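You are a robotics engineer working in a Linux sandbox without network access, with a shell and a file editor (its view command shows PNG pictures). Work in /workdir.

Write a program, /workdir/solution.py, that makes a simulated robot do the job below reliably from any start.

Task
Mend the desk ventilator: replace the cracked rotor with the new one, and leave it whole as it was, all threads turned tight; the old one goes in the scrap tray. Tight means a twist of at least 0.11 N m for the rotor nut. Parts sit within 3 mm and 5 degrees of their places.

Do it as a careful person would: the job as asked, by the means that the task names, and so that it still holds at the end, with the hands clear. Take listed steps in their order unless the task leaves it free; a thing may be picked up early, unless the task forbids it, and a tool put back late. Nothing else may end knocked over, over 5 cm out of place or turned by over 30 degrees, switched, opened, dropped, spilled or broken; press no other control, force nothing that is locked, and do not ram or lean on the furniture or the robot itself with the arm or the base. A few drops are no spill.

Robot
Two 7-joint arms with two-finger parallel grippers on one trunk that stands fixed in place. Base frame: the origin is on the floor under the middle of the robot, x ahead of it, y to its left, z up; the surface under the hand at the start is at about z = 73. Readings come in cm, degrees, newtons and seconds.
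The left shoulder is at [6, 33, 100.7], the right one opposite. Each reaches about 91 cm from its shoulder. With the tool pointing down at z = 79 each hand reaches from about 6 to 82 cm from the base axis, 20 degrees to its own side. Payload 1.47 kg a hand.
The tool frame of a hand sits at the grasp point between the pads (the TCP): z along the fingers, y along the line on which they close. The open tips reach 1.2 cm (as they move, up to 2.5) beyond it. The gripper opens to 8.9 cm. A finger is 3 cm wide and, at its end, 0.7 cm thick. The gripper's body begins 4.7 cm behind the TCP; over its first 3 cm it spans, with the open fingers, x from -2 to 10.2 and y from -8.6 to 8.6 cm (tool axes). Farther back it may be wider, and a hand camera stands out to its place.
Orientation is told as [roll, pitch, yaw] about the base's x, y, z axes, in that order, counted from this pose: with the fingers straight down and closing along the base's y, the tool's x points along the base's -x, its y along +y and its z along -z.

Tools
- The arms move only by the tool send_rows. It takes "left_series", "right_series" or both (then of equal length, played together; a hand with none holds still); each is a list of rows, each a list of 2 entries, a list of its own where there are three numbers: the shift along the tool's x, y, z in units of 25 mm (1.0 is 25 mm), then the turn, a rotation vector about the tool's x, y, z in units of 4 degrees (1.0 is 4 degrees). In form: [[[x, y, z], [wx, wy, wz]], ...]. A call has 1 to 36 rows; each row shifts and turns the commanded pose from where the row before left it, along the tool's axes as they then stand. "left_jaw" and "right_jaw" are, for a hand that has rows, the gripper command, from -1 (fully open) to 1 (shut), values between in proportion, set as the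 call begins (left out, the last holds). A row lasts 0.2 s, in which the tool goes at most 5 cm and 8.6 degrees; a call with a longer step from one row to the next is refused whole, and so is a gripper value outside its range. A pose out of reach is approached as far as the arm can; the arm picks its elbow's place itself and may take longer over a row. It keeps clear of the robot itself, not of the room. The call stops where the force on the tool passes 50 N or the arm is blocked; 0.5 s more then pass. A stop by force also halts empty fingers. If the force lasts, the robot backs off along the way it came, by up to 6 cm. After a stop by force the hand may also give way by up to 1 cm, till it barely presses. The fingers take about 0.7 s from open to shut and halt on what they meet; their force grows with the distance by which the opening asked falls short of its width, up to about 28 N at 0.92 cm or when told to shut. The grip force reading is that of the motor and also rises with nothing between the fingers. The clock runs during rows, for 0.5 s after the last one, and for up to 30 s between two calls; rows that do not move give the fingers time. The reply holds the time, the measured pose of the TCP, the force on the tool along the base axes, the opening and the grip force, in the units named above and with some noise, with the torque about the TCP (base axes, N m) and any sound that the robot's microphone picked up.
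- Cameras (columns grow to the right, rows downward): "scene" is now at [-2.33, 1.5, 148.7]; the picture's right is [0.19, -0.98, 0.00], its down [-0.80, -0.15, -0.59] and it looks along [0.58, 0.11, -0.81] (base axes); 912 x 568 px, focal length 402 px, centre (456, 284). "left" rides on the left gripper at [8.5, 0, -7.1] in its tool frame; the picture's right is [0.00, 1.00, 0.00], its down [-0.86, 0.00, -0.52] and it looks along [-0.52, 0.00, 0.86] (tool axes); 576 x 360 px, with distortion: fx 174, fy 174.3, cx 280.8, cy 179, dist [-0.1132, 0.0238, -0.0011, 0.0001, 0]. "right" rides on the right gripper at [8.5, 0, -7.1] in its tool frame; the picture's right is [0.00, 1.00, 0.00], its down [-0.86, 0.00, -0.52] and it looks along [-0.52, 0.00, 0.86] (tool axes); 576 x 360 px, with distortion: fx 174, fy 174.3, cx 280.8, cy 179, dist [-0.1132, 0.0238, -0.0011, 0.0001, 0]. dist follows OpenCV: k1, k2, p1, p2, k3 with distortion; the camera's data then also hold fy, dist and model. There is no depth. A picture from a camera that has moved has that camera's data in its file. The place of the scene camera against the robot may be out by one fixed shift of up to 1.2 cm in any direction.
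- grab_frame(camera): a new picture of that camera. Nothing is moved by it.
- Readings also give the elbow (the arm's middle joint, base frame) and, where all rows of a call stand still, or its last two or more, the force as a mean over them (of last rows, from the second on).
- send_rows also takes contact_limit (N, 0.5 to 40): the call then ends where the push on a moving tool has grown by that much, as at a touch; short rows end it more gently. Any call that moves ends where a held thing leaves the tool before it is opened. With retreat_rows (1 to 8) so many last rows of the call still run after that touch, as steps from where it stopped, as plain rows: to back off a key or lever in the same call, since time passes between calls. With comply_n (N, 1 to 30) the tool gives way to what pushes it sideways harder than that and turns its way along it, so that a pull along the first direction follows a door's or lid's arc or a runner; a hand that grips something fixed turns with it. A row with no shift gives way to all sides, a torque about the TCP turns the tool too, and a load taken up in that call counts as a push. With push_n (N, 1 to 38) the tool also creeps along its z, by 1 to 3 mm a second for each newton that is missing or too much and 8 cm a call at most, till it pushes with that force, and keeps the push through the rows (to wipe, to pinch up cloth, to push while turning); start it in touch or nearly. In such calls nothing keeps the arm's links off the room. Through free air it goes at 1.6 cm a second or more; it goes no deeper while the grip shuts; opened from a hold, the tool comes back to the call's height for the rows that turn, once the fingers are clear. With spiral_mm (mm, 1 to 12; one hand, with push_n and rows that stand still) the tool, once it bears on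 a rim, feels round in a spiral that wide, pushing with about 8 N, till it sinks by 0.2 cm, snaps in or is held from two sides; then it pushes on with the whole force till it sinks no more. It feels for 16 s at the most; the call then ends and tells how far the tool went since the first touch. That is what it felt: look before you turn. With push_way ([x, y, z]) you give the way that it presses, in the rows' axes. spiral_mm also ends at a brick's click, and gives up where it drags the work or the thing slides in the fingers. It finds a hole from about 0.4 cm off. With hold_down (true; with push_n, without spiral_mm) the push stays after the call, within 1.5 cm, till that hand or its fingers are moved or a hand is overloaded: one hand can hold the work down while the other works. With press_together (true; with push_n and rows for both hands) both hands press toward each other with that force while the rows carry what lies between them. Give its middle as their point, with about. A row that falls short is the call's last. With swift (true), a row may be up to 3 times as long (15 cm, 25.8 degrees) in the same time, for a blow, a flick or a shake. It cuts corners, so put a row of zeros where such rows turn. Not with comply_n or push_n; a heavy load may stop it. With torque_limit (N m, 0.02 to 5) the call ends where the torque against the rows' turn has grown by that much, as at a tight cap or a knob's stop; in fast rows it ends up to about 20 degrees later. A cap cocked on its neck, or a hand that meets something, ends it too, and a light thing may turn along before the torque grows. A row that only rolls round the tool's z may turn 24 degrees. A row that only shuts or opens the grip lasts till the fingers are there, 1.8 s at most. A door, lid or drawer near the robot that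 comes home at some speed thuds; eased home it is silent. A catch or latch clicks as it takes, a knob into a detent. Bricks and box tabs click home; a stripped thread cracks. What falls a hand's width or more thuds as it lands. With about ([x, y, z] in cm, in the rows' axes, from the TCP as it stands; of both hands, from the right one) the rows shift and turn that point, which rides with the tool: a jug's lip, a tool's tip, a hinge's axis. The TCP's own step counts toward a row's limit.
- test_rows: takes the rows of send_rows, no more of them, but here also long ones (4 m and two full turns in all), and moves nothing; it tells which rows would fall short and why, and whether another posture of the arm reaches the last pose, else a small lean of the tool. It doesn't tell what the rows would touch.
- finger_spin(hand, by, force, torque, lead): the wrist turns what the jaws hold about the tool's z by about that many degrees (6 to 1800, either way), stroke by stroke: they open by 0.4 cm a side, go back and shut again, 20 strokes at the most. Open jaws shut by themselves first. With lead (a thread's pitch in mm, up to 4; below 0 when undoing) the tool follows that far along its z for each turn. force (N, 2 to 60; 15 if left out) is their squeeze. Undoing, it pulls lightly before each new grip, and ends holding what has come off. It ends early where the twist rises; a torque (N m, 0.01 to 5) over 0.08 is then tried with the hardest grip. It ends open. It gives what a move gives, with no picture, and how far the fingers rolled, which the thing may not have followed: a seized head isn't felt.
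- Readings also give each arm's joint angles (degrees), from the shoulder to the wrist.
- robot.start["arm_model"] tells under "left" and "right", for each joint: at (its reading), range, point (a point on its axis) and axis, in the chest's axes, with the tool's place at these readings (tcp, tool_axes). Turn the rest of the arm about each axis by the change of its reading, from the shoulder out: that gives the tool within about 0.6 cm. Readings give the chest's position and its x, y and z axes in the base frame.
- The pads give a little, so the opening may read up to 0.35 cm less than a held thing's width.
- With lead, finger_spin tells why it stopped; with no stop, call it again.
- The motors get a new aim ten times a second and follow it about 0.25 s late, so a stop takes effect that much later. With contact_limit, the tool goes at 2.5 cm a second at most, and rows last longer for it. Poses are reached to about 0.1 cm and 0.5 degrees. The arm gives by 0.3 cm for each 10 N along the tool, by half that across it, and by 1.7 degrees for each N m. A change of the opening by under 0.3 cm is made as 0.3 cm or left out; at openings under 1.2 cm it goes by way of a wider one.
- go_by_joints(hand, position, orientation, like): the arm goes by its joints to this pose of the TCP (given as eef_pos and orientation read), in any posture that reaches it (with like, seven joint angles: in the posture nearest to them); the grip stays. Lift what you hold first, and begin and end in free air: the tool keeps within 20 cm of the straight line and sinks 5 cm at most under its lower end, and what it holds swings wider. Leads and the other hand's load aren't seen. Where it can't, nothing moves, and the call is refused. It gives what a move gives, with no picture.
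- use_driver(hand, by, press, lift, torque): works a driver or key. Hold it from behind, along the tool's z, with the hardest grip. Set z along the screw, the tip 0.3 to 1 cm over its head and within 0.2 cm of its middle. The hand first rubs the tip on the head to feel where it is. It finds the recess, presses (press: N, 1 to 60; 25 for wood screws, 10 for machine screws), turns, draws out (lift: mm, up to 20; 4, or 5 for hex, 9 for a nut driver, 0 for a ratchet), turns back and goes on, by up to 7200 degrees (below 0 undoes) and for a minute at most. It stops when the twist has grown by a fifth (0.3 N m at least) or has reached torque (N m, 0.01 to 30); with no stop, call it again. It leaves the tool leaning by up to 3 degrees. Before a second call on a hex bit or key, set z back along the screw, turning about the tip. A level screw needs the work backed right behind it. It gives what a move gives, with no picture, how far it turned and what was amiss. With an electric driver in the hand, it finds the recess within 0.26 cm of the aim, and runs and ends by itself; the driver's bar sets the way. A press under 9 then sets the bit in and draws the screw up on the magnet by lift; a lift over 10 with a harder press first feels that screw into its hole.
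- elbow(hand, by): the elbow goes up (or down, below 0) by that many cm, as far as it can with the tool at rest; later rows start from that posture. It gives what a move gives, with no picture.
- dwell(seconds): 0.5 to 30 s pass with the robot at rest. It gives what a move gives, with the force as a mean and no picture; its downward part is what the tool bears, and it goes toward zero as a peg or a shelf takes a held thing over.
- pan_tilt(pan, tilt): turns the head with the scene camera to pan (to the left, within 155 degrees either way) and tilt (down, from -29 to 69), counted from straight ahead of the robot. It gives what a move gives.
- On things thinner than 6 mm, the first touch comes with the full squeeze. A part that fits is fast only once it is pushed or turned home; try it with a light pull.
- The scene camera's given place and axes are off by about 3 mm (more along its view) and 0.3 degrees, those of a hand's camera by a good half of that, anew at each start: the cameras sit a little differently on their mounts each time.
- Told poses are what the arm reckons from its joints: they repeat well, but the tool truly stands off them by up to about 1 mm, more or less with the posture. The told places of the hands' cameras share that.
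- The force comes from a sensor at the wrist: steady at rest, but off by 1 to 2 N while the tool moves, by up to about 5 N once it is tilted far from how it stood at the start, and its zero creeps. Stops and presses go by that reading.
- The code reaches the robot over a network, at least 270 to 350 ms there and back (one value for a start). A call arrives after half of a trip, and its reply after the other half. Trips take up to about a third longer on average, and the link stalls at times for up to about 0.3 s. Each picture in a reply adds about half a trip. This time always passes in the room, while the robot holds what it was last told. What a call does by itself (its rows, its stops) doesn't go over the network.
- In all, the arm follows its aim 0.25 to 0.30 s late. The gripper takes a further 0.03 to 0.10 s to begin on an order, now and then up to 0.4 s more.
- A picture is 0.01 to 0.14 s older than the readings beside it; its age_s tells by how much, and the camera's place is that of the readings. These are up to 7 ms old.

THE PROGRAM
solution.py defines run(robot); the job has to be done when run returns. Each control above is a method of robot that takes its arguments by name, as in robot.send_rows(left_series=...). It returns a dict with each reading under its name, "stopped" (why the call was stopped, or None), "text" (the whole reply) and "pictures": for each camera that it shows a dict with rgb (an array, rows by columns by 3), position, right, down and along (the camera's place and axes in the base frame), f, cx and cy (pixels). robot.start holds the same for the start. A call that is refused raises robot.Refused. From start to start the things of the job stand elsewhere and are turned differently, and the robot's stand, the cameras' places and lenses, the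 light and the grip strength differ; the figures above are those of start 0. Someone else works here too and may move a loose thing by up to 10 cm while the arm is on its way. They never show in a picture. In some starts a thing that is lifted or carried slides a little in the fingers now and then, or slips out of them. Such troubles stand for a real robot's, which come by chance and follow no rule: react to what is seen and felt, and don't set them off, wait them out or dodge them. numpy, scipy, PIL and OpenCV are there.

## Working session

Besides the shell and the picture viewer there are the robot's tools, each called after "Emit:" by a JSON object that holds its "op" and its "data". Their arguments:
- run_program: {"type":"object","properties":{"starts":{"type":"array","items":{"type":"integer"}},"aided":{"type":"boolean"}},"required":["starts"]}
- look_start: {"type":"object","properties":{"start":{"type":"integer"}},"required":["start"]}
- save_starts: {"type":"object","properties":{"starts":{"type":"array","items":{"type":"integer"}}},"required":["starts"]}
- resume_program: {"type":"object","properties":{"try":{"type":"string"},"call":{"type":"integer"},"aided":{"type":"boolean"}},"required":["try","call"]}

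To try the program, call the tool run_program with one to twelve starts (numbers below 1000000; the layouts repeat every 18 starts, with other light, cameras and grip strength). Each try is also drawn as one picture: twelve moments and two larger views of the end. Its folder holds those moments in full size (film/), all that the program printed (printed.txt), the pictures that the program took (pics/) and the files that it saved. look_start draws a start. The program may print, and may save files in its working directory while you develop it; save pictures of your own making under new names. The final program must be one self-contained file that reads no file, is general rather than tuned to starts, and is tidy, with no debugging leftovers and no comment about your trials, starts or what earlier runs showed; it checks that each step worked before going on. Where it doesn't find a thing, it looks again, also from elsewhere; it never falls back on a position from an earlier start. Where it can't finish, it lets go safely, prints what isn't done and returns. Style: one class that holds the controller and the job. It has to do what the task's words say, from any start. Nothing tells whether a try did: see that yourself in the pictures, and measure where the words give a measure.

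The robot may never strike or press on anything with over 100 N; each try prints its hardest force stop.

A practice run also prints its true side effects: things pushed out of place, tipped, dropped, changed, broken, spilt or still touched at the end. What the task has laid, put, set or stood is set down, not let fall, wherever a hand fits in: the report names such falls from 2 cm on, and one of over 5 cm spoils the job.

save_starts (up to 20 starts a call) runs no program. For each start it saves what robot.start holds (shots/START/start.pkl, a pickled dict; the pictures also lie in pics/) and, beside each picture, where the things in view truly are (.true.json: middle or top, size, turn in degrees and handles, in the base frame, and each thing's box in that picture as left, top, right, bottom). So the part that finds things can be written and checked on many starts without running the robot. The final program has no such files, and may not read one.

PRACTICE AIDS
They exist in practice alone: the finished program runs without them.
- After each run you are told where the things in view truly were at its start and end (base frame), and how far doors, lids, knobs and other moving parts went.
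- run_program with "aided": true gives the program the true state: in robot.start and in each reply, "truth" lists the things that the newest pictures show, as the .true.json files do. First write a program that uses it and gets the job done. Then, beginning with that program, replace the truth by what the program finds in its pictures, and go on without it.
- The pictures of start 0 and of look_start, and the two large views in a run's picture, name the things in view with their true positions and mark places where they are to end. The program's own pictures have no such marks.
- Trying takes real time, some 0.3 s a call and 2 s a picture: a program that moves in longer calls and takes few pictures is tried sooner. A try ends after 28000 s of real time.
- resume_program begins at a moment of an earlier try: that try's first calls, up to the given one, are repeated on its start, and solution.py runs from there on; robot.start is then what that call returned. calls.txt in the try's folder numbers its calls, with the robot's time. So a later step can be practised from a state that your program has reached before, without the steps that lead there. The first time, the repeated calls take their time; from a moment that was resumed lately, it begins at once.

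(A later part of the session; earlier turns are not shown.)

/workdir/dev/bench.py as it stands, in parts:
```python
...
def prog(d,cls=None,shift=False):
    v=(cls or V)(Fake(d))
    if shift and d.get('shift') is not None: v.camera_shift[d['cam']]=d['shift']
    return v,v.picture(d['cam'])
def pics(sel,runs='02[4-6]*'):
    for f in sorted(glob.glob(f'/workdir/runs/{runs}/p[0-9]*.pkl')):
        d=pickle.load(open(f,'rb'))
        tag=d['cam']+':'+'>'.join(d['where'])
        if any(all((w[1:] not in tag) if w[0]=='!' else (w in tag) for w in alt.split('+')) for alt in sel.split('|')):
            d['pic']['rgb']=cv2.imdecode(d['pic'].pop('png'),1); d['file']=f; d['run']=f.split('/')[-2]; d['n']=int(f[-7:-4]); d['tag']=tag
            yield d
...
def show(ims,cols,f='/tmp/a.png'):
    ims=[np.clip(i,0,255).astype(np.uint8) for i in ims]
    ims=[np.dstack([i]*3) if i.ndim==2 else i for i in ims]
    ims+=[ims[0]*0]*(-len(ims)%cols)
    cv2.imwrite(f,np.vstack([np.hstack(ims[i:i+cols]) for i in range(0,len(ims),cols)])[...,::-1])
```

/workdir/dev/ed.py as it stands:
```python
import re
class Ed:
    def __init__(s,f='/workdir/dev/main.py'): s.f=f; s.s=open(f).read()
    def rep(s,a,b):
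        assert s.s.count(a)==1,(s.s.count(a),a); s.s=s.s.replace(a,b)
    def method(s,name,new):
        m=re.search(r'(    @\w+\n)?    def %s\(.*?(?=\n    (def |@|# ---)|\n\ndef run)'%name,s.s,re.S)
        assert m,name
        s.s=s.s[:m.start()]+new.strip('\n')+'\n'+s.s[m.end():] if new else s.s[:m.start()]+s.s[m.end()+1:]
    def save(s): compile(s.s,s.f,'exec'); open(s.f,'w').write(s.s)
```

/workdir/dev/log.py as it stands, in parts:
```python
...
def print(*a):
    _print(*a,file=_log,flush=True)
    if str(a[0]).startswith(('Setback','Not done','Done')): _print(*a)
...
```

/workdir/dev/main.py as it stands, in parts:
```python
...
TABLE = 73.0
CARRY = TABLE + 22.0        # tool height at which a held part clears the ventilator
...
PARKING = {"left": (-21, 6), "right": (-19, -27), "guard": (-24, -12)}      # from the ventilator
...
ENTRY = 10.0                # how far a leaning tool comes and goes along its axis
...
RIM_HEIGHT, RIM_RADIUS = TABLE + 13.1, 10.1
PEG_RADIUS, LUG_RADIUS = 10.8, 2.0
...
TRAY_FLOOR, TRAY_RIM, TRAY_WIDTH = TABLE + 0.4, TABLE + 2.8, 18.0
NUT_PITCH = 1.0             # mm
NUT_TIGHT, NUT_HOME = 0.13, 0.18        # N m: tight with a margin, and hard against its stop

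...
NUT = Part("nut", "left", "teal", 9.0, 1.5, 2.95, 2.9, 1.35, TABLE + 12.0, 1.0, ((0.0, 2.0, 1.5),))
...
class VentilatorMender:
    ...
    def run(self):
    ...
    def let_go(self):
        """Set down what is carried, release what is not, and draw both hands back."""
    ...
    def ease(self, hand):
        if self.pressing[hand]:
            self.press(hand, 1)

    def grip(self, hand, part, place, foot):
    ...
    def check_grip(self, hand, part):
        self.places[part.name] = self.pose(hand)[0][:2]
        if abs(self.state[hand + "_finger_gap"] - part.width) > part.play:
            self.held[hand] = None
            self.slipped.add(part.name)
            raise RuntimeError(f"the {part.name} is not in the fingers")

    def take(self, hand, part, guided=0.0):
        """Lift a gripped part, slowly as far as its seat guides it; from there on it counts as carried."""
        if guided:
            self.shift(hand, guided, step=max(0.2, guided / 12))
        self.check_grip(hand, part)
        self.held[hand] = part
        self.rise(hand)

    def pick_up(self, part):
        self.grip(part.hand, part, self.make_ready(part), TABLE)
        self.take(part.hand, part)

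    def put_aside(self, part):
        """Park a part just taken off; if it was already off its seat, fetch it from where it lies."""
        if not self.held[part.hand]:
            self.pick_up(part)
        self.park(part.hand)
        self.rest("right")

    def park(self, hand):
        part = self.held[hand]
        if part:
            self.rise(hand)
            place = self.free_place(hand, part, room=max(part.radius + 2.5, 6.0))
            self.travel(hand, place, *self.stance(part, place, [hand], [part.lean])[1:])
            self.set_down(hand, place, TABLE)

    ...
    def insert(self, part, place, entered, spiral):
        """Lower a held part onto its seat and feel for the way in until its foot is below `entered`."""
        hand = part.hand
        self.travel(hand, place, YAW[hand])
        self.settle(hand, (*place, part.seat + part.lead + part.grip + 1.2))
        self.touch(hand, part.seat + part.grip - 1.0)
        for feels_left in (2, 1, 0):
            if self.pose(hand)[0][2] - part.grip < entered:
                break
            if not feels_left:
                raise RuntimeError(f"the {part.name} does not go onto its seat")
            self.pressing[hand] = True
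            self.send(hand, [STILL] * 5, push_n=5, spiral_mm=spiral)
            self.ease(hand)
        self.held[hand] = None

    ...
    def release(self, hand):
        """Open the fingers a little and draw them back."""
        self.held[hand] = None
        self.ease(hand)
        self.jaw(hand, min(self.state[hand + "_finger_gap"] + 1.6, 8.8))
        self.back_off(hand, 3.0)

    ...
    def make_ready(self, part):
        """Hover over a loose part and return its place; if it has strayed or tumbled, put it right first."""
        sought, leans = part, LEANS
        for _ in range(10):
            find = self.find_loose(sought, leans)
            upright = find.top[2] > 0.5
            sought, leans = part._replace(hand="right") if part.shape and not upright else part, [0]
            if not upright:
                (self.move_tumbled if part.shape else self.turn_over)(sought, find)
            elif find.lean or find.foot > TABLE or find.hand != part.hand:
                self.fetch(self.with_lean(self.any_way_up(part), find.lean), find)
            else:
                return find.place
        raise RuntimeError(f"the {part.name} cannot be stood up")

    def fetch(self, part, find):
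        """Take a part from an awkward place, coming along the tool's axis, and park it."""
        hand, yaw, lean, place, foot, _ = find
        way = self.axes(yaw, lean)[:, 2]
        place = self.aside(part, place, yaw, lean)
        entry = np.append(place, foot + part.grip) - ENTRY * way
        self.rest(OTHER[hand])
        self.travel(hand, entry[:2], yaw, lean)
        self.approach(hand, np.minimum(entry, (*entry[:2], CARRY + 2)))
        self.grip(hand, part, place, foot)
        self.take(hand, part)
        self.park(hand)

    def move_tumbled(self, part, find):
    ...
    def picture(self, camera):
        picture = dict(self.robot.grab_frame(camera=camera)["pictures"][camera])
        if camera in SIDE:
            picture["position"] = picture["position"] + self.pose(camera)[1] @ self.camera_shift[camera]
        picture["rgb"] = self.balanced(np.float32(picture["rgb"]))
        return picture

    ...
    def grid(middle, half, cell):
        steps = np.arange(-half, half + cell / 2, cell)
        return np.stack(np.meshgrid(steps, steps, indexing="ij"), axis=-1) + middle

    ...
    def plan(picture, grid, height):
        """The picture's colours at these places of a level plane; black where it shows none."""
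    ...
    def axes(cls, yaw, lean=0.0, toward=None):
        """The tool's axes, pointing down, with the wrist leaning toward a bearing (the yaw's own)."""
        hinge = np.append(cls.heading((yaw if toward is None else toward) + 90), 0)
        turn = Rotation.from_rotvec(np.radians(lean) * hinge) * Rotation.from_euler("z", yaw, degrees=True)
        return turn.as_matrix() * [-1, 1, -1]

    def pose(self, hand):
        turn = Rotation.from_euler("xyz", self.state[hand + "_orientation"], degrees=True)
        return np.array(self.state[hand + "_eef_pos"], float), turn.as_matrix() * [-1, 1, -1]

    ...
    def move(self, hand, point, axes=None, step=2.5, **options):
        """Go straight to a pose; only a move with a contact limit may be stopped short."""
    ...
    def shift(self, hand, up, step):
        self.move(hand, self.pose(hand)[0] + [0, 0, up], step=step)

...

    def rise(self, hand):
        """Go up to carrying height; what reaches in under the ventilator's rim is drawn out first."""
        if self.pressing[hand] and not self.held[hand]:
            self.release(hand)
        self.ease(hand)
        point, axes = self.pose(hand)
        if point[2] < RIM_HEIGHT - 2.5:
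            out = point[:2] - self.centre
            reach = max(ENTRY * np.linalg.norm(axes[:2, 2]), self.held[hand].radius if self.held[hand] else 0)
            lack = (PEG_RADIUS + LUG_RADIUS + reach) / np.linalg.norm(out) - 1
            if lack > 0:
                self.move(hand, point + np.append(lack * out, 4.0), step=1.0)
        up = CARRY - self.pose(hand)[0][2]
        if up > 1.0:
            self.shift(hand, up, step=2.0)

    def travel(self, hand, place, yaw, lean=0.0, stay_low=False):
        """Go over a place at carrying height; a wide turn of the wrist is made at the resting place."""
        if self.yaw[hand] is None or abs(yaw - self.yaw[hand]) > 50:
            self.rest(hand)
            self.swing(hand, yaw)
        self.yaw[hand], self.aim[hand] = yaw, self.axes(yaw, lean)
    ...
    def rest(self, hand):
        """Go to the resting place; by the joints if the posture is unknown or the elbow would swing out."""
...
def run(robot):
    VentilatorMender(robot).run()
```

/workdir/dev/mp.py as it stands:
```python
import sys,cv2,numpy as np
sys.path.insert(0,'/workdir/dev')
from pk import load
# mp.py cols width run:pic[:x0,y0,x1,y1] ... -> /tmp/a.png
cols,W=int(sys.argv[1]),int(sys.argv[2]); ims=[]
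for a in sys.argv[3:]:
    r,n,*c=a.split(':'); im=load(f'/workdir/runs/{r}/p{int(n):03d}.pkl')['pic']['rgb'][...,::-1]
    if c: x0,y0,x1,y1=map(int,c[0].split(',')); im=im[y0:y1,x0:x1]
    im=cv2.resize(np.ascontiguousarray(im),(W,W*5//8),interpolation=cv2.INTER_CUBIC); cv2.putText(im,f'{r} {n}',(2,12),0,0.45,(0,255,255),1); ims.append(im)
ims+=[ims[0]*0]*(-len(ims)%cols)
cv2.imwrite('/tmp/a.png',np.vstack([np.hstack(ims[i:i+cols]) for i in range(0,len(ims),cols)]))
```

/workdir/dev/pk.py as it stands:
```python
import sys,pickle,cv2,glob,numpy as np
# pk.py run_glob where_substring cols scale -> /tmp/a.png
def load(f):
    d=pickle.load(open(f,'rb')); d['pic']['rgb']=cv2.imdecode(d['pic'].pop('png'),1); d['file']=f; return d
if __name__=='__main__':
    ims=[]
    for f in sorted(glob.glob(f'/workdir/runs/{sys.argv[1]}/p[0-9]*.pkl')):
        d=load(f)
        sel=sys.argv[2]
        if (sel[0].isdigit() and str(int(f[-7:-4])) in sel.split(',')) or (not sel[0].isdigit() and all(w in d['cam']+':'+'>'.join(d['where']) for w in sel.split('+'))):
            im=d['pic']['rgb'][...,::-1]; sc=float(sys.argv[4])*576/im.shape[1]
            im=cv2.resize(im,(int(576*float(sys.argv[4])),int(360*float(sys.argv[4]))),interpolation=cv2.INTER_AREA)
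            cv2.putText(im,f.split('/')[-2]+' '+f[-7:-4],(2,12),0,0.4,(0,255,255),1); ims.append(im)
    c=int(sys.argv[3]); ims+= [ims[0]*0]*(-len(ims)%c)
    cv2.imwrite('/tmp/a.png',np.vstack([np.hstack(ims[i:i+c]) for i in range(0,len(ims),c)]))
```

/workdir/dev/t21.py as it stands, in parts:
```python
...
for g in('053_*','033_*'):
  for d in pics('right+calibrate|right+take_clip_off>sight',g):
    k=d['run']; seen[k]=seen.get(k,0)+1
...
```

```bash
cd /workdir && grep -n "" runs/055_start44/log.txt | sed -n '/take_clip_off>grip/,/nowhere/p' | head -75 | sed 's/ J=.*E=[-0-9]*//; s/take_clip_off>//; s/put_aside>pick_up>make_ready>//; s/find_loose>find_loose>//' | cut -c1-220
```

```text
43:#43 110.4 grip>jaw l  p=[59.0,8.81,95.21] o=[0.1,0.0,-90.1] F=[-0.5,-0.2,0.4] Tz=0.01 gap=4.22 
44:#44 112.6 grip>settle>approach l  p=[58.92,8.83,91.71] o=[0.1,0.0,-90.1] F=[-0.4,0.2,0.9] Tz=0.0 gap=4.22 
45:#45 114.5 grip l  p=[59.03,8.77,89.24] o=[0.1,0.0,-90.1] F=[-0.5,-0.3,0.6] Tz=0.0 gap=4.22 
46:#46 115.9 grip>jaw l  p=[58.97,8.76,89.3] o=[0.1,0.0,-90.1] F=[2.4,-0.5,0.5] Tz=0.01 gap=2.15 
47:#47 119.1 take>shift l  p=[59.0,8.78,91.8] o=[0.1,0.0,-90.1] F=[0.0,0.2,0.5] Tz=0.0 gap=2.15 ['heard: pop']
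48:#48 121.1 take>rise>shift l  p=[58.97,8.76,94.97] o=[0.1,0.0,-90.1] F=[-0.1,0.1,0.4] Tz=0.0 gap=2.15 
49:#49 124.9 rest>rise>release>ease>press r {'push_n': 1} p=[57.89,-2.95,92.78] o=[-27.0,-0.6,136.3] F=[-0.3,0.0,0.3] Tz=0.02 gap=0.0 
50:#50 126.3 rest>rise>release>jaw r  p=[57.93,-2.94,93.02] o=[-27.2,-0.5,136.3] F=[-0.9,-0.5,3.1] Tz=0.04 gap=1.59 
51:#51 128.2 rest>rise>release>back_off r  p=[56.97,-3.91,95.51] o=[-27.0,-0.6,136.2] F=[-0.2,-0.2,0.0] Tz=0.02 gap=1.59 
52:#52 132.4 rest r  p=[43.99,-42.05,104.02] o=[-0.1,-0.2,90.0] F=[-0.5,-0.1,0.3] Tz=0.01 gap=1.59 
53:#53 PIC 9 scene put_aside>park>free_place>scene
54:#54 136.4 put_aside>park>travel l  p=[38.04,3.88,95.1] o=[-0.3,-0.2,-104.6] F=[-0.2,0.3,0.9] Tz=-0.01 gap=2.15 
55:#55 138.2 put_aside>park>set_down l  p=[37.98,3.95,84.14] o=[0.0,0.1,-104.7] F=[0.3,-0.1,1.0] Tz=0.0 gap=2.15 
56:#56 141.2 put_aside>park>set_down l  p=[37.96,4.1,78.33] o=[-0.1,0.1,-104.6] F=[-0.1,-0.1,0.7] Tz=0.0 gap=0.0 ['stopped in row 12 (left hand): the held thing left the tool; the commanded pose is now the measured one']
57:Setback in 'take the left clip off': the left clip is not in the fingers
58:#57 142.4 let_go>withdraw>release>jaw l  p=[37.96,4.1,78.34] o=[-0.1,0.1,-104.6] F=[0.0,0.0,0.7] Tz=0.0 gap=1.59 
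59:#58 143.9 let_go>withdraw>release>back_off l  p=[37.98,4.07,81.3] o=[0.0,0.1,-104.7] F=[0.0,0.3,0.7] Tz=0.0 gap=1.59 
60:#59 146.1 let_go>rest>rise>shift l  p=[37.99,4.1,95.09] o=[0.0,0.1,-104.6] F=[-0.5,0.2,0.5] Tz=0.0 gap=1.59 
61:#60 148.7 let_go>rest l  p=[44.01,21.9,104.02] o=[0.0,-0.1,-105.2] F=[-0.2,0.0,0.8] Tz=0.0 gap=1.59 
62:#61 152.1 survey>measure>travel l  p=[59.08,-2.02,96.77] o=[-0.4,0.4,-90.0] F=[0.4,0.0,0.4] Tz=-0.01 gap=1.59 
63:#62 153.5 survey>measure>jaw l  p=[59.03,-2.01,96.77] o=[-0.3,0.3,-90.0] F=[0.2,0.2,0.6] Tz=0.0 gap=6.03 
64:#63 155.3 survey>measure>approach l  p=[58.97,-2.01,94.49] o=[0.2,-0.1,-89.5] F=[0.1,0.3,0.4] Tz=0.0 gap=6.03 
65:#64 PIC 10 left survey>measure
66:#65 159.2 rest l  p=[44.14,22.07,103.97] o=[0.0,-0.1,-90.0] F=[-0.1,0.1,0.5] Tz=0.01 gap=6.03 
67:#66 160.4 hold_ventilator>jaw r  p=[44.01,-42.05,104.0] o=[0.0,-0.2,90.1] F=[-0.3,0.0,0.4] Tz=0.0 gap=0.0 
68:#67 164.8 hold_ventilator r  p=[58.41,-2.86,98.62] o=[-24.7,-4.5,136.1] F=[-0.2,0.1,-0.2] Tz=0.01 gap=0.0 
69:#68 166.0 hold_ventilator r  p=[58.36,-3.09,94.22] o=[-24.6,-4.0,136.0] F=[-0.4,0.1,0.0] Tz=-0.01 gap=0.0 
70:#69 168.6 hold_ventilator>touch r  p=[58.34,-3.03,92.86] o=[-24.5,-4.0,136.0] F=[-0.2,0.2,0.3] Tz=0.01 gap=0.0 ['TOUCH']
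71:#70 172.5 hold_ventilator>press r {'push_n': 30} p=[58.25,-3.02,92.74] o=[-28.1,-0.8,136.0] F=[-1.3,0.0,28.9] Tz=0.06 gap=0.0 
72:#71 175.3 sight>measure>travel l  p=[59.01,8.74,96.96] o=[0.0,0.1,-90.1] F=[0.2,-0.3,0.6] Tz=0.0 gap=6.03 
73:#72 177.0 sight>measure>approach l  p=[58.9,8.8,95.17] o=[0.1,0.1,-90.0] F=[-0.1,-0.2,0.5] Tz=-0.01 gap=6.03 
74:#73 PIC 11 left sight>measure
75:#74 181.3 rest>rise>release>ease>press r {'push_n': 1} p=[57.99,-3.16,92.78] o=[-26.6,-1.7,136.0] F=[0.0,0.0,0.2] Tz=0.03 gap=0.0 
76:#75 182.6 rest>rise>release>jaw r  p=[58.0,-3.14,93.01] o=[-26.8,-1.6,136.0] F=[-0.7,-0.5,3.3] Tz=0.05 gap=1.59 
77:#76 184.2 rest>rise>release>back_off r  p=[57.01,-4.19,95.49] o=[-26.6,-1.7,136.0] F=[-0.2,-0.5,0.1] Tz=0.03 gap=1.59 
78:#77 189.2 rest r  p=[43.92,-41.98,103.85] o=[-0.2,0.1,89.9] F=[-0.3,-0.2,-0.1] Tz=0.01 gap=1.59 
79:#78 PIC 12 scene look_around>scene
80:#79 193.6 examine>look_down>travel l  p=[28.68,-3.29,95.23] o=[0.3,-0.1,-135.1] F=[0.1,0.2,0.6] Tz=0.0 gap=6.03 
81:#80 PIC 13 left examine>look_down
82:#81 195.8 examine>inspect>sight>measure>travel l  p=[34.06,3.01,95.15] o=[-0.2,0.0,-135.1] F=[-0.2,0.5,0.5] Tz=0.0 gap=6.03 
83:#82 202.1 examine>inspect>sight>measure>approach l  p=[34.02,2.96,81.96] o=[-0.2,0.1,-135.1] F=[-0.2,0.3,0.8] Tz=0.0 gap=6.03 
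84:#83 PIC 14 left examine>inspect>sight>measure
85:      LIE left clip [34.09  2.95] [0. 0. 1.] true None
86:      FIND left clip left 225 0 [34.09  2.95] 73.0 [0. 0. 1.] true None
87:#84 204.2 put_aside>pick_up>grip>jaw l  p=[34.02,3.01,82.0] o=[0.1,-0.1,-134.8] F=[0.4,0.0,0.9] Tz=0.0 gap=4.14 
88:#85 206.4 put_aside>pick_up>grip>settle>approach l  p=[34.02,2.94,78.62] o=[0.0,-0.1,-134.8] F=[-0.1,-0.1,0.8] Tz=0.0 gap=4.14 
89:#86 207.4 put_aside>pick_up>grip>settle l  p=[34.14,2.94,78.64] o=[0.1,-0.1,-134.8] F=[-0.1,-0.1,0.9] Tz=0.0 gap=4.14 
90:#87 209.2 put_aside>pick_up>grip l  p=[34.07,2.98,76.08] o=[0.0,-0.1,-134.9] F=[-0.2,0.3,0.6] Tz=0.0 gap=4.14 
91:#88 210.7 put_aside>pick_up>grip>jaw l  p=[34.08,2.97,76.11] o=[0.1,-0.1,-134.9] F=[0.2,0.2,0.8] Tz=0.0 gap=2.15 
92:#89 213.5 put_aside>pick_up>take>rise>shift l  p=[34.03,3.01,95.08] o=[0.2,-0.1,-134.8] F=[0.3,0.1,0.8] Tz=-0.01 gap=0.0 ['heard: thud','stopped in row 10 (left hand): the held thing left the tool; the commanded pose 
93:Setback in 'take the left clip off': the left clip is not in the fingers
94:#90 214.7 let_go>withdraw>release>jaw l  p=[34.03,3.0,95.08] o=[0.1,-0.1,-134.8] F=[0.0,-0.1,0.4] Tz=-0.01 gap=1.59 ['heard: thud']
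95:#91 216.1 let_go>withdraw>release>back_off l  p=[33.98,3.03,98.11] o=[0.1,-0.1,-134.8] F=[0.2,0.2,0.3] Tz=-0.01 gap=1.59 
96:#92 218.8 let_go>rest l  p=[44.07,22.1,103.97] o=[0.1,-0.2,-134.8] F=[0.2,0.0,0.8] Tz=0.0 gap=1.59 
97:#93 222.0 survey>measure>travel l  p=[58.86,-2.23,96.98] o=[0.3,0.4,-90.5] F=[0.5,0.2,1.1] Tz=-0.01 gap=1.59 
98:#94 223.4 survey>measure>jaw l  p=[58.81,-2.19,96.94] o=[0.3,0.4,-90.0] F=[-0.2,0.3,0.8] Tz=-0.01 gap=5.99 
99:#95 225.4 survey>measure>approach l  p=[59.0,-2.09,94.45] o=[-0.1,-0.2,-90.1] F=[0.0,0.1,1.1] Tz=0.0 gap=5.99 
100:#96 PIC 15 left survey>measure
101:#97 229.5 rest l  p=[44.11,22.06,104.05] o=[-0.1,-0.3,-90.0] F=[0.2,0.2,1.0] Tz=-0.01 gap=5.99 
102:#98 230.7 hold_ventilator>jaw r  p=[43.92,-41.96,103.86] o=[-0.2,0.1,89.9] F=[-0.3,0.4,0.4] Tz=0.02 gap=0.0 
103:#99 235.7 hold_ventilator r  p=[58.34,-2.94,98.9] o=[-24.6,-4.4,135.8] F=[-0.2,0.2,-0.1] Tz=0.0 gap=0.0 
104:#100 237.1 hold_ventilator r  p=[58.39,-2.83,94.14] o=[-24.8,-4.2,136.3] F=[-0.2,0.0,-0.4] Tz=0.02 gap=0.0 
105:#101 239.7 hold_ventilator>touch r  p=[58.43,-2.87,92.85] o=[-24.7,-4.1,136.3] F=[-0.1,-0.2,0.3] Tz=0.03 gap=0.0 ['TOUCH']
106:#102 243.6 hold_ventilator>press r {'push_n': 30} p=[58.29,-2.84,92.74] o=[-27.8,-0.7,136.0] F=[-3.0,-1.1,29.4] Tz=0.02 gap=0.0 
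107:#103 246.3 sight>measure>travel l  p=[58.99,8.84,96.88] o=[-0.2,-0.2,-90.1] F=[0.2,0.1,0.5] Tz=0.0 gap=5.99 
108:#104 247.9 sight>measure>approach l  p=[58.99,8.86,95.31] o=[-0.1,0.3,-90.1] F=[0.6,0.2,0.6] Tz=0.0 gap=5.99 
109:#105 PIC 16 left sight>measure
110:#106 252.3 rest>rise>release>ease>press r {'push_n': 1} p=[57.95,-3.02,92.79] o=[-26.7,-1.1,136.2] F=[-0.1,-0.6,0.2] Tz=0.06 gap=0.0 
111:#107 253.5 rest>rise>release>jaw r  p=[57.98,-3.03,93.02] o=[-27.1,-0.8,136.2] F=[-0.9,-0.4,2.9] Tz=0.05 gap=1.59 
112:#108 254.9 rest>rise>release>back_off r  p=[57.09,-4.07,95.4] o=[-27.0,-0.9,136.1] F=[0.3,0.1,-0.5] Tz=0.03 gap=1.59 
113:#109 259.9 rest r  p=[43.98,-41.95,104.01] o=[0.0,-0.1,90.1] F=[0.2,-0.1,-0.1] Tz=0.02 gap=1.59 
114:#110 PIC 17 scene look_around>scene
115:#111 263.1 look_around>rest l  p=[43.89,21.96,103.84] o=[0.2,0.1,-89.8] F=[0.1,0.3,0.6] Tz=-0.01 gap=5.99 
116:#112 264.7 look_around>scene l  p=[43.89,21.95,103.83] o=[0.2,0.1,-89.8] F=[0.1,0.1,0.9] Tz=-0.01 gap=5.99 
117:#113 PIC 18 scene look_around>scene
```

```bash
cd /workdir && sed -n '355,407p' runs/055_start511/log.txt | sed 's/ J=.*E=[-0-9]*//; s/pick_up>make_ready>find_loose>find_loose>//' | cut -c1-230 | grep -v "^#3[67][0-9].*fit_nut"; python dev/mp.py 3 480 055_start511:56:180,80,400,250 055_start511:58:220,50,340,125 055_start511:59:220,130,340,205 055_start511:60 055_start511:61 055_start511:57:250,180,500,380
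```

```text
#342 994.0 fit_new_rotor>pick_up>grip l  p=[42.44,26.26,77.21] o=[0.0,0.0,-90.0] F=[0.0,-0.1,1.2] Tz=0.03 gap=5.38 
#343 995.7 fit_new_rotor>pick_up>grip>jaw l  p=[42.43,26.27,77.23] o=[0.0,0.0,-90.0] F=[-0.1,-0.1,0.9] Tz=0.03 gap=3.26 
#344 998.5 fit_new_rotor>pick_up>take>rise>shift l  p=[42.36,26.17,94.91] o=[-0.1,0.0,-90.0] F=[0.0,-0.3,0.5] Tz=0.04 gap=3.26 
#345 1001.8 fit_new_rotor>insert>travel l  p=[63.94,7.94,95.05] o=[0.3,0.1,-90.1] F=[0.2,-0.5,0.9] Tz=0.03 gap=3.26 
#346 1004.3 fit_new_rotor>insert>settle>approach l  p=[64.0,7.93,91.37] o=[0.2,0.1,-90.0] F=[0.1,-0.3,0.5] Tz=0.03 gap=3.26 
#347 1005.4 fit_new_rotor>insert>settle l  p=[64.02,7.93,91.35] o=[-0.3,0.1,-90.0] F=[0.3,-0.2,0.6] Tz=0.03 gap=3.26 
#348 1006.6 fit_new_rotor>insert>settle l  p=[63.88,7.91,91.44] o=[-0.3,0.1,-90.0] F=[0.0,-0.3,0.6] Tz=0.04 gap=3.26 
#349 1010.4 fit_new_rotor>insert>touch l  p=[63.94,7.92,88.93] o=[-0.2,0.1,-90.0] F=[0.9,-0.5,0.7] Tz=0.04 gap=3.26 ['TOUCH']
#350 1019.5 fit_new_rotor>insert l {'push_n': 5,'spiral_mm': 4} p=[64.01,7.9,86.43] o=[-0.6,-0.1,-90.3] F=[-0.1,0.1,2.2] Tz=0.04 gap=3.26 ['the left tool went since the first touch: [0.09,-0.04,0.01]','stopped in row 5 (left hand)
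#351 1023.4 fit_new_rotor>insert>ease>press l {'push_n': 1} p=[64.02,7.89,86.52] o=[-0.6,-0.1,-90.3] F=[-0.1,-0.6,0.7] Tz=0.03 gap=3.26 
#352 1024.7 fit_new_rotor>release>jaw l  p=[64.03,7.88,86.47] o=[-0.6,-0.1,-90.3] F=[-0.1,-0.5,0.8] Tz=0.03 gap=4.93 
#353 1026.2 fit_new_rotor>release>back_off l  p=[64.04,7.89,89.45] o=[-0.6,-0.1,-90.3] F=[-0.1,-0.6,1.0] Tz=0.04 gap=4.93 
#354 1027.6 fit_new_rotor>survey>measure>jaw l  p=[64.05,7.89,89.46] o=[-0.6,-0.1,-90.3] F=[0.1,-0.2,0.7] Tz=0.02 gap=6.02 
#355 1030.5 fit_new_rotor>survey>measure>approach l  p=[63.96,7.92,94.41] o=[0.0,-0.1,-89.8] F=[0.1,-0.3,0.7] Tz=0.03 gap=6.02 
#356 PIC 55 left fit_new_rotor>survey>measure
#357 PIC 56 left fit_nut>survey>measure
#358 PIC 57 scene fit_nut>look_around>scene
#359 1036.3 fit_nut>examine>look_down>travel l  p=[34.13,4.19,94.87] o=[0.2,-0.1,-90.2] F=[-0.2,-0.4,0.8] Tz=0.03 gap=6.02 
      LIE nut [34.95 13.61] [0. 0. 1.] true None
      FIND nut left 270 0 [34.95 13.61] 73.0 [0. 0. 1.] true None
Setback in 'screw the nut on tight': the nut does not go onto its seat
#376 1109.4 let_go>park>rise>shift l  p=[63.84,8.02,95.05] o=[0.2,0.7,-96.1] F=[0.2,-0.8,-9.1] Tz=0.03 gap=2.88 
#377 PIC 60 scene let_go>park>free_place>scene
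#378 1113.0 let_go>park>travel l  p=[42.89,18.45,95.04] o=[-0.3,0.2,-89.9] F=[0.1,-0.4,-8.7] Tz=0.04 gap=2.88 
#379 1115.0 let_go>park>set_down l  p=[43.77,18.12,88.55] o=[0.2,-0.7,-90.2] F=[-0.2,-0.7,-7.9] Tz=0.01 gap=2.88 ['stopped in row 5 (left hand): the force on the tool passed its limit at 80 N (the readings are from after the ']
Setback in clearing the left hand: stopped in row 5 (left hand): the force on the tool passed its limit at 80 N (the readings are from after the stop); the commanded pose is now the measured one
#380 1117.6 let_go>rest>rise>shift l  p=[43.81,18.1,94.94] o=[0.5,-0.4,-90.2] F=[0.2,-0.5,-8.9] Tz=0.03 gap=2.88 
#381 1119.2 let_go>rest>swing l  p=[44.04,22.01,103.98] o=[-0.2,-0.1,-89.9] F=[0.4,-0.8,-9.0] Tz=0.03 gap=2.88 
#382 PIC 61 scene let_go>park>free_place>scene
#383 1122.3 let_go>park>travel l  p=[42.96,15.99,97.05] o=[0.4,0.2,-89.9] F=[0.1,-0.7,-8.8] Tz=0.03 gap=2.88 
#384 1124.2 let_go>park>set_down l  p=[42.97,16.02,88.96] o=[0.3,0.1,-89.9] F=[0.5,-0.6,-7.9] Tz=0.03 gap=2.88 ['stopped in row 6 (left hand): the force on the tool passed its limit at 50 N (the readings are from after the ']
Setback in clearing the left hand: stopped in row 6 (left hand): the force on the tool passed its limit at 50 N (the readings are from after the stop); the commanded pose is now the measured one
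#385 1125.5 let_go>withdraw>touch l  p=[42.95,16.03,88.95] o=[0.3,0.1,-89.9] F=[0.3,-0.6,-8.7] Tz=0.03 gap=2.88 ['TOUCH']
#386 1127.7 let_go>withdraw>release>jaw l  p=[42.96,15.97,88.91] o=[0.5,0.1,-89.9] F=[0.2,-0.6,0.7] Tz=0.03 gap=4.48 
#387 1129.2 let_go>withdraw>release>back_off l  p=[42.91,15.98,91.9] o=[0.5,0.1,-89.9] F=[0.2,-0.6,0.8] Tz=0.03 gap=4.51 
#388 1130.5 let_go>rest>rise>shift l  p=[42.9,15.98,94.95] o=[0.5,0.1,-89.9] F=[0.1,-0.7,0.4] Tz=0.03 gap=4.48 
#389 1132.0 let_go>rest>swing l  p=[43.91,22.04,103.98] o=[0.2,0.0,-90.0] F=[0.2,-0.3,0.8] Tz=0.03 gap=4.51 
```

View /tmp/a.png

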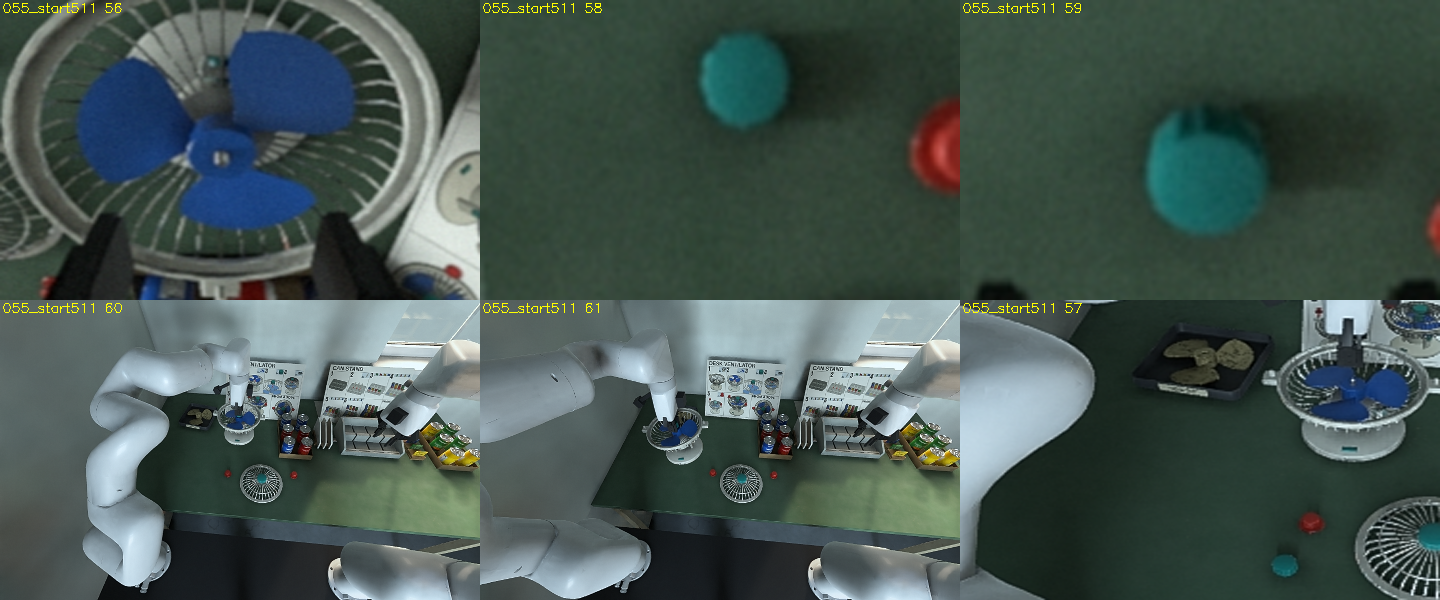

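```bash
cd /workdir && cat > dev/slips.py <<'EOF'
import re,glob,sys,numpy as np
rows=[]
for f in sorted(glob.glob('/workdir/runs/0[2-9]*/log.txt')):
    L=open(f).read().split('\n'); run=f.split('/')[-2]
    for i,l in enumerate(L):
        if 'the held thing left the tool' in l:
            p=eval(re.search(r' p=(\[.*?\])',l).group(1)); t=float(l.split()[1]); where=l.split()[2]
            m=re.search(r"the (.*) is not in the fingers",L[i+1]); part=m.group(1).split(': the ')[-1] if m else '?'
            t0=next((float(k.split()[1]) for k in L[i::-1] if 'grip>jaw' in k),0)
            q=next((k for k in L[i:] if ('FIND '+part in k) or 'nowhere' in k),'')
            m=re.search(r'\[\s*([-\d.]+)\s+([-\d.]+)\s*\] ([\d.]+) (\[.*?\])',q)
            print(run,part,'>'.join(where.split('>')[-3:]),np.round(p).tolist(),'dt',round(t-t0,1),'->',(round(float(m[1])-p[0]),round(float(m[2])-p[1]),m[3],m[4]) if m else q[-25:])
EOF
python dev/slips.py | cut -c1-150; python - <<'EOF'
import re,glob,numpy as np
v=[]
for f in glob.glob('/workdir/runs/0[3-9]*/log.txt'):
    for l in open(f):
        if re.search(r'take>(rise>)?shift',l): v.append((eval(re.search(r' F=(\[.*?\])',l).group(1))[2],f.split('/')[-2],l.split()[0],l.split()[2][-40:]))
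print(len(v),sorted(v)[:8])
EOF
```

```text
026_start11 ? take_guard_off>shift [59.0, -2.0, 93.0] dt 2.1 -> Traceback (most recent call last):
  File "/workdir/dev/slips.py", line 7, in <module>
    p=eval(re.search(r' p=(\[.*?\])',l).group(1)); t=float(l.split()[1]); where=l.split()[2]
           ^^^^^^^^^^^^^^^^^^^^^^^^^^^^^^^^^^
AttributeError: 'NoneType' object has no attribute 'group'
Traceback (most recent call last):
  File "<stdin>", line 5, in <module>
AttributeError: 'NoneType' object has no attribute 'group'
```

```bash
cd /workdir && sed -i "s/if 'the held thing left the tool' in l:/if 'the held thing left the tool' in l and l[0]=='#':/" dev/slips.py && python dev/slips.py | cut -c1-140 | sed 's/\.0\b//g; s/start//; s/, /,/g'; python - <<'EOF'
import re,glob,numpy as np
v=[]
for f in glob.glob('/workdir/runs/0[3-9]*/log.txt'):
    for l in open(f):
        if re.search(r'take>(rise>)?shift',l) and ' F=' in l: v.append((eval(re.search(r' F=(\[.*?\])',l).group(1))[2],f.split('/')[-2],l.split()[0],l.split()[2][-40:]))
print(len(v),sorted(v)[:8])
EOF
```

```text
026_11 ? take_guard_off>shift [59,-2,93] dt 2.1 -> 
026_3 right clip put_aside>park>set_down [41,-29,84] dt 20.8 -> 
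026_3 ? let_go>release>jaw [44,22,104] dt 21.7 -> 
032_14 left clip put_aside>park>set_down [40,4,79] dt 24.1 -> 
032_14 left clip put_aside>park>travel [40,4,97] dt 10.2 -> 
032_3 guard take>rise>shift [35,-14,89] dt 1.9 -> 
033_18 guard put_aside>park>travel [46,-9,95] dt 5.7 -> 
033_24 guard put_aside>park>travel [54,-2,95] dt 5.6 -> 
033_34 right clip take>rise>shift [41,-27,95] dt 3 -> 
033_34 right clip move_tumbled>tip>set_down [39,-21,84] dt 8.2 -> 
036_18 guard park>set_down>touch [31,-17,80] dt 17 -> 
037_13 ? scrap_old_rotor>shift [59,2,90] dt 2.1 -> 
037_7 guard put_aside>park>travel [53,3,95] dt 5.4 -> 
037_8 new rotor take>rise>shift [40,24,92] dt 2.4 -> 
041_7 ? let_go>rest [55,-16,108] dt 1.4 -> 
047_0 nut take>rise>shift [44,22,84] dt 1.7 -> (0,0,'73','[0. 0. 1.]')
047_13 left clip take>rise>shift [60,22,89] dt 2.2 -> lip is nowhere to be seen
047_15 right clip take>rise>shift [43,-25,92] dt 2.4 -> (-8,20,'73','[ 0.5  0.8 -0.3]')
047_15 right clip park>free_place>rest [44,-38,102] dt 5.1 -> (4,7,'73','[0. 0. 1.]')
047_15 right clip put_aside>park>set_down [45,-24,84] dt 10.5 -> (-12,-2,'73','[0 0 1]')
047_15 guard take>rise>shift [51,-3,93] dt 1.9 -> (-11,-6,'73','[0 0 1]')
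047_15 guard take>rise>shift [50,-3,94] dt 2.1 -> (-10,-6,'73','[0 0 1]')
047_15 new rotor insert>travel>rest [44,26,100] dt 4.3 -> (0,3,'73','[0 0 1]')
047_3 old rotor take>rise>shift [60,-1,95] dt 1.9 -> (0,0,'82.76','[0 0 1]')
047_3 new rotor take>rise>shift [52,27,88] dt 1.9 -> (0,0,'73','[0 0 1]')
047_3 new rotor insert>travel>rest [44,22,104] dt 4.9 -> (1,-2,'73','[0 0 1]')
047_8 ? scrap_old_rotor>take>shift [28,3,83] dt 3.3 -> 
047_8 guard take>rise>shift [35,-14,90] dt 2.1 -> (1,0,'73','[0 0 1]')
047_8 guard take>rise>shift [36,-14,93] dt 2.1 -> (-2,1,'73','[0 0 1]')
047_8 guard fit_guard>insert>travel [49,-6,95] dt 4.8 -> (-14,-8,'73','[0 0 1]')
047_8 guard take>rise>shift [46,-8,91] dt 1.5 -> (-12,-6,'73','[0 0 1]')
053_28 nut put_aside>park>travel [40,17,100] dt 203.5 -> (-2,-9,'73','[ 0.  0. -1.]')
053_30 nut park>set_down>touch [38,12,78] dt 208.5 -> (0,0,'73','[0. 0. 1.]')
053_30 right clip take>rise>shift [41,-27,93] dt 2.6 -> (-18,-6,'73','[0 0 1]')
053_37 right clip put_aside>park>set_down [41,-27,85] dt 21.5 -> (-10,-2,'73','[0 0 1]')
055_44 left clip put_aside>park>set_down [38,4,78] dt 25.3 -> (-4,-1,'73','[0. 0. 1.]')
055_44 left clip take>rise>shift [34,3,95] dt 2.8 -> lip is nowhere to be seen
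055_509 right clip take>rise>shift [40,-27,93] dt 2.7 -> (6,-2,'73','[ 0.  0. -1.]')
055_511 right clip put_aside>park>set_down [45,-19,84] dt 21.2 -> (-11,2,'73','[-0.2 -0.9 -0.3]')
055_511 right clip take>rise>shift [43,-17,95] dt 2.8 -> (3,12,'73','[0. 0. 1.]')
1007 [(-2.2, '053_start40', '#253', 'fit_guard>pick_up>take>rise>shift'), (-2.0, '032_start15', '#279', 'fit_guard>pick_up>take>rise>shift'), (-2.0, '047_start15', '#360', 'take_guard_off>take>rise>shift'), (-2.0, '053_start33', '#156', 'scrap_old_rotor>take>rise>shift'), (-1.8, '047_start10', '#668', 'fit_guard>pick_up>take>rise>shift'), (-1.8, '047_start15', '#437', 'ind_loose>lay_flat>fetch>take>rise>shift'), (-1.8, '047_start2', '#256', 'scrap_old_rotor>take>shift'), (-1.8, '053_start40', '#154', 'scrap_old_rotor>take>shift')]
```

```bash
cd /workdir/dev && cat > t24.py <<'EOF'
from bench import *
from main import *
ims=[]; seen=set()
for g in('055_*','053_*','033_*'):
  for d in pics('scene+find_tray',g):
    k=int(d['run'][9:])%18
    if k in seen: continue
    seen.add(k); v,p=prog(d); G=V.grid((50,0),55,0.4)[:-25][30:]
    x=v.plan(p,G,TABLE)[::-1,::-1]*1.6; x=np.ascontiguousarray(x); G=G[::-1,::-1]
    for a in(20,40,60,80): x[abs(G[:,0,0]-a).argmin(),::4]=255
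    for a in(-40,-20,0,20,40): x[::4,abs(G[0,:,1]-a).argmin()]=255
    cv2.putText(x,d['run'][9:],(2,12),0,0.45,(255,255,0),1); ims.append(x)
show(ims,5)
EOF
python t24.py
```

```text
(no output)
```

View /tmp/a.png

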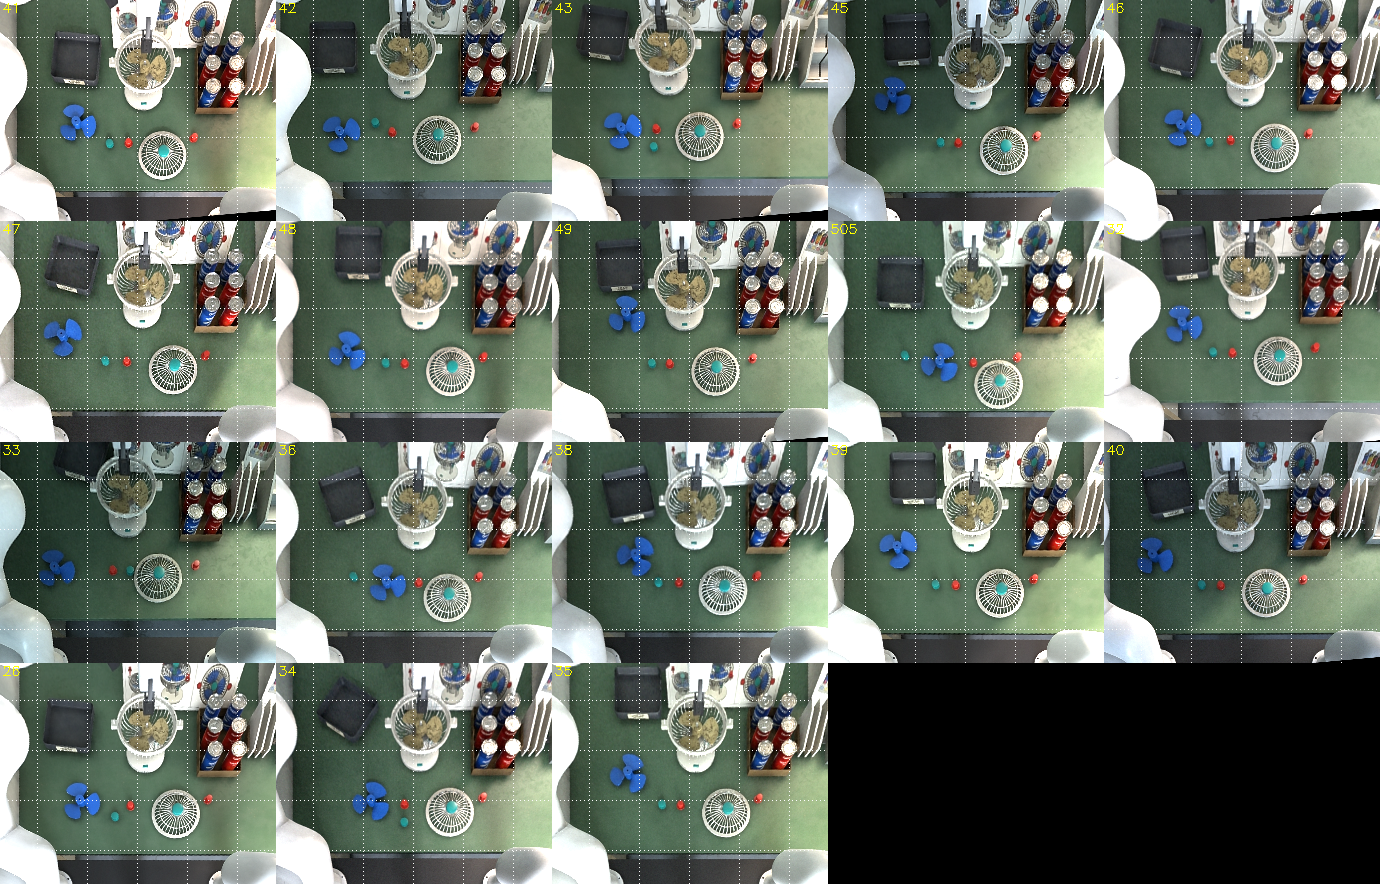

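```bash
cd /workdir && python - <<'EOF'
import re,glob,numpy as np,collections
S=collections.defaultdict(list)
for f in sorted(glob.glob('/workdir/runs/05[35]*/log.txt')):
    cur=None
    for l in open(f):
        if not(l[0]=='#' and ' p=' in l): continue
        w=l.split()[2]; z=eval(re.search(r' p=(\[.*?\])',l).group(1))[2]
        if w.endswith('insert>touch'): cur=[f.split('/')[-2][9:],z]; S[w.split('>')[0]].append(cur)
        elif w.endswith('insert>ease>press'): cur.append(z)
        elif w=='fit_clip>press': cur.append('p%.1f'%z)
for k,v in S.items(): print(k,' '.join(c[0]+':'+'/'.join(x if isinstance(x,str) else '%.1f'%x for x in c[1:]) for c in v))
EOF
```

```text
fit_new_rotor 28:86.5 29:86.4 30:86.4 31:89.3/86.5 32:86.4 33:86.5 36:88.2/86.5 37:86.5 38:90.2/86.4 39:86.4 40:86.5 41:89.3/86.5 42:88.8/86.4 43:86.5 45:86.4 46:89.2/86.4 47:86.4 48:86.4 49:86.4 505:89.2/86.4 509:86.4 511:88.9/86.5
fit_nut 28:89.0/88.5 29:88.6 30:88.6 31:88.6 32:88.9/88.6 33:88.5 36:88.8/88.6 37:88.6 38:88.6 39:88.5 40:88.5 41:88.5 42:88.6 43:88.6 45:88.9/88.5 46:88.6 47:88.6 48:88.6 49:88.6 505:88.6 509:88.6 511:89.5/89.5/89.5
fit_guard 28:91.5 29:92.1/92.0/92.0 29:91.6 30:91.6 31:92.0/91.6 32:91.6 33:91.5 36:91.9/91.5 37:91.9/91.6 38:91.6 39:91.7 40:91.5 41:91.5 42:91.6 43:91.5 45:91.5 46:91.5 47:91.6 48:91.6 49:91.5 505:91.6 509:91.6
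fit_clip 28:89.4/p89.3 28:90.4/89.5/p89.4/p89.2 29:89.4/p89.3 29:90.5/89.4/p89.3/p89.1 30:89.4/p89.3 30:89.8/p89.3 31:89.5/p89.4/p89.3 31:89.4/p89.3/p89.2 32:89.4/p89.4/p89.2 32:89.4/p89.3 33:89.5/p89.4/p89.3 33:89.4/p89.3 36:89.4/p89.4/p89.2 36:89.4/p89.3 37:89.4/p89.4/p89.2 37:89.4/p89.3 38:89.5/p89.4/p89.3 38:90.2/89.4/p89.4/p89.3 39:89.3/p89.2 39:89.4/p89.3 40:89.4/p89.3 40:89.4/p89.3 41:89.4/p89.3/p89.2 41:89.4/p89.4/p89.3/p89.2 42:89.4/p89.4/p89.3 42:89.4/p89.4/p89.2 43:90.5/89.5/p89.4 43:89.5/p89.4/p89.3 45:90.3/89.4/p89.3/p89.1 45:89.4/p89.4/p89.2 46:89.4/p89.3 46:89.8/p89.3 47:89.4/p89.4/p89.3 47:90.5/89.5/p89.5/p89.3 48:89.9/p89.3 48:89.4/p89.3/p89.2 49:89.4/p89.4/p89.3 49:89.7/p89.3 505:90.4/89.5/p89.5/p89.4 505:89.5/p89.4/p89.3 509:89.7/p89.3 509:89.5/p89.3
```

```bash
cd /workdir/dev && cat mkres.py && python - <<'EOF'
from ed import Ed
e=Ed()
e.method('take','''
    def take(self, hand, part, guided=0.0):
        """Lift a gripped part, slowly as far as its seat guides it; once free, it counts as carried."""
        if guided:
            self.held[hand] = None
            self.shift(hand, guided, step=max(0.2, guided / 12))
            if self.state[hand + "_force"][2] < -HEAVY:
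                self.shift(hand, -guided, step=0.15)
                raise RuntimeError(f"the {part.name} holds fast to the ventilator")
        self.check_grip(hand, part)
        self.held[hand] = part
        self.rise(hand)
''')
e.rep('''NUT_PITCH = 1.0             # mm
''','''HEAVY = 5.5                 # N: more than any part weighs, and less than the ventilator
NUT_PITCH = 1.0             # mm
''')
e.rep('''            if not feels_left:
                raise''','''            if not feels_left:
                self.take(hand, part, guided=0.8)
                raise''')
e.rep('''        self.grip(hand, part, place, foot)
        self.take(hand, part)
        self.park(hand)
''','''        self.grip(hand, part, place, foot)
        self.take(hand, part, guided=0.8)
        self.park(hand)
''')
e.method('put_aside','''
    def put_aside(self, part):
        """Park a part just taken off. Of those that have fallen, a small one may stay where it stands."""
        if not self.held[part.hand]:
            (self.make_ready if part.shape else self.pick_up)(part)
        self.park(part.hand)
        self.rest("right")
''')
e.rep('''            else:
                return find.place
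''','''            else:
                self.places[part.name] = find.place
                return find.place
''')
e.method('rise','''
    def rise(self, hand):
        """Go up to carrying height: first out from under the ventilator's rim, or in from the table's edge."""
        if self.pressing[hand] and not self.held[hand]:
            self.release(hand)
        self.ease(hand)
        part, (point, axes) = self.held[hand], self.pose(hand)
        if point[2] < RIM_HEIGHT - 2.5:
            out = point[:2] - self.centre
            reach = max(ENTRY * np.linalg.norm(axes[:2, 2]), part.radius if part else 0)
            lack = (PEG_RADIUS + LUG_RADIUS + reach) / np.linalg.norm(out) - 1
            inward = PARKING["left"][0] - out[0]
            if lack > 0:
                self.move(hand, point + np.append(lack * out, 4.0), step=1.0)
            elif part and part.shape and inward > 3.0:
                for way in ((0, 0, 6.0), (inward, 0, 8.0)):
                    self.move(hand, point + way, step=2.0)
        up = CARRY - self.pose(hand)[0][2]
        if up > 1.0:
            self.shift(hand, up, step=2.0)
''')
e.save()
EOF
```

```text
import sys,pickle,glob,numpy as np
# mkres.py run:last_pic:first_step[:last_step] ... -> solution.py that resumes the job (case chosen by the robot's time)
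cases={}
for spec in sys.argv[1:]:
    run,last,first,*end=spec.split(':'); sh={}
    for i in range(1,int(last)+1):
        d=pickle.load(open(f'/workdir/runs/{run}/p{i:03d}.pkl','rb'))
        if d['shift'] is not None: sh[d['cam']]=d['shift'].tolist()
    cases[d['state']['t']]=(int(first),int(end[0]) if end else None,d['centre'].tolist(),sh,{k:v.tolist() for k,v in d['places'].items()})
    print(run,[l.split()[0] for l in open(f'/workdir/runs/{run}/log.txt') if f' PIC {last} ' in l],d['state']['t'])
src=open('/workdir/dev/main.py').read().replace('        while steps and self.attempt','        steps=steps[self.FIRST:self.LAST]\n        while steps and self.attempt')
src+=open('/workdir/dev/log.py').read()+f'''
CASES={cases}
class Resumed(Logged):
    def run(s):
        s.FIRST,s.LAST,centre,sh,places=CASES[min(CASES,key=lambda t:abs(t-s.state['t']+0.3))]
        s.centre=np.array(centre); s.bearing=90.
        s.camera_shift={{k:np.array(v) for k,v in sh.items()}}
        s.places={{k:np.array(v) for k,v in places.items()}}
        s.slipped={{[None,'left clip','right clip','guard','nut','old rotor','new rotor','nut','guard','left clip','right clip'][s.FIRST]}}
        s.let_go()
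        super().run()
Main=Resumed
'''
open('/workdir/solution.py','w').write(src)
```

```bash
cd /workdir && sed -i 's/(inward, 0, 8.0)/(inward, 0, 10.0)/' dev/main.py && python dev/mkres.py 055_start511:59:7 && python - <<'EOF'
s=open('solution.py').read()
s=s.replace('''        s.let_go()
        super().run()''','''        s.slipped=set(); s.held['left']=NUT; s.yaw['left']=270
        s.picture('left')
        try: s.insert(NUT, s.centre, NUT.seat + 0.8, spiral=3)
        except RuntimeError as x: print('Setback',x)
        s.let_go()
        super().run()''')
open('solution.py','w').write(s)
EOF
```

```text
055_start511 ['#363'] 1044.7
```

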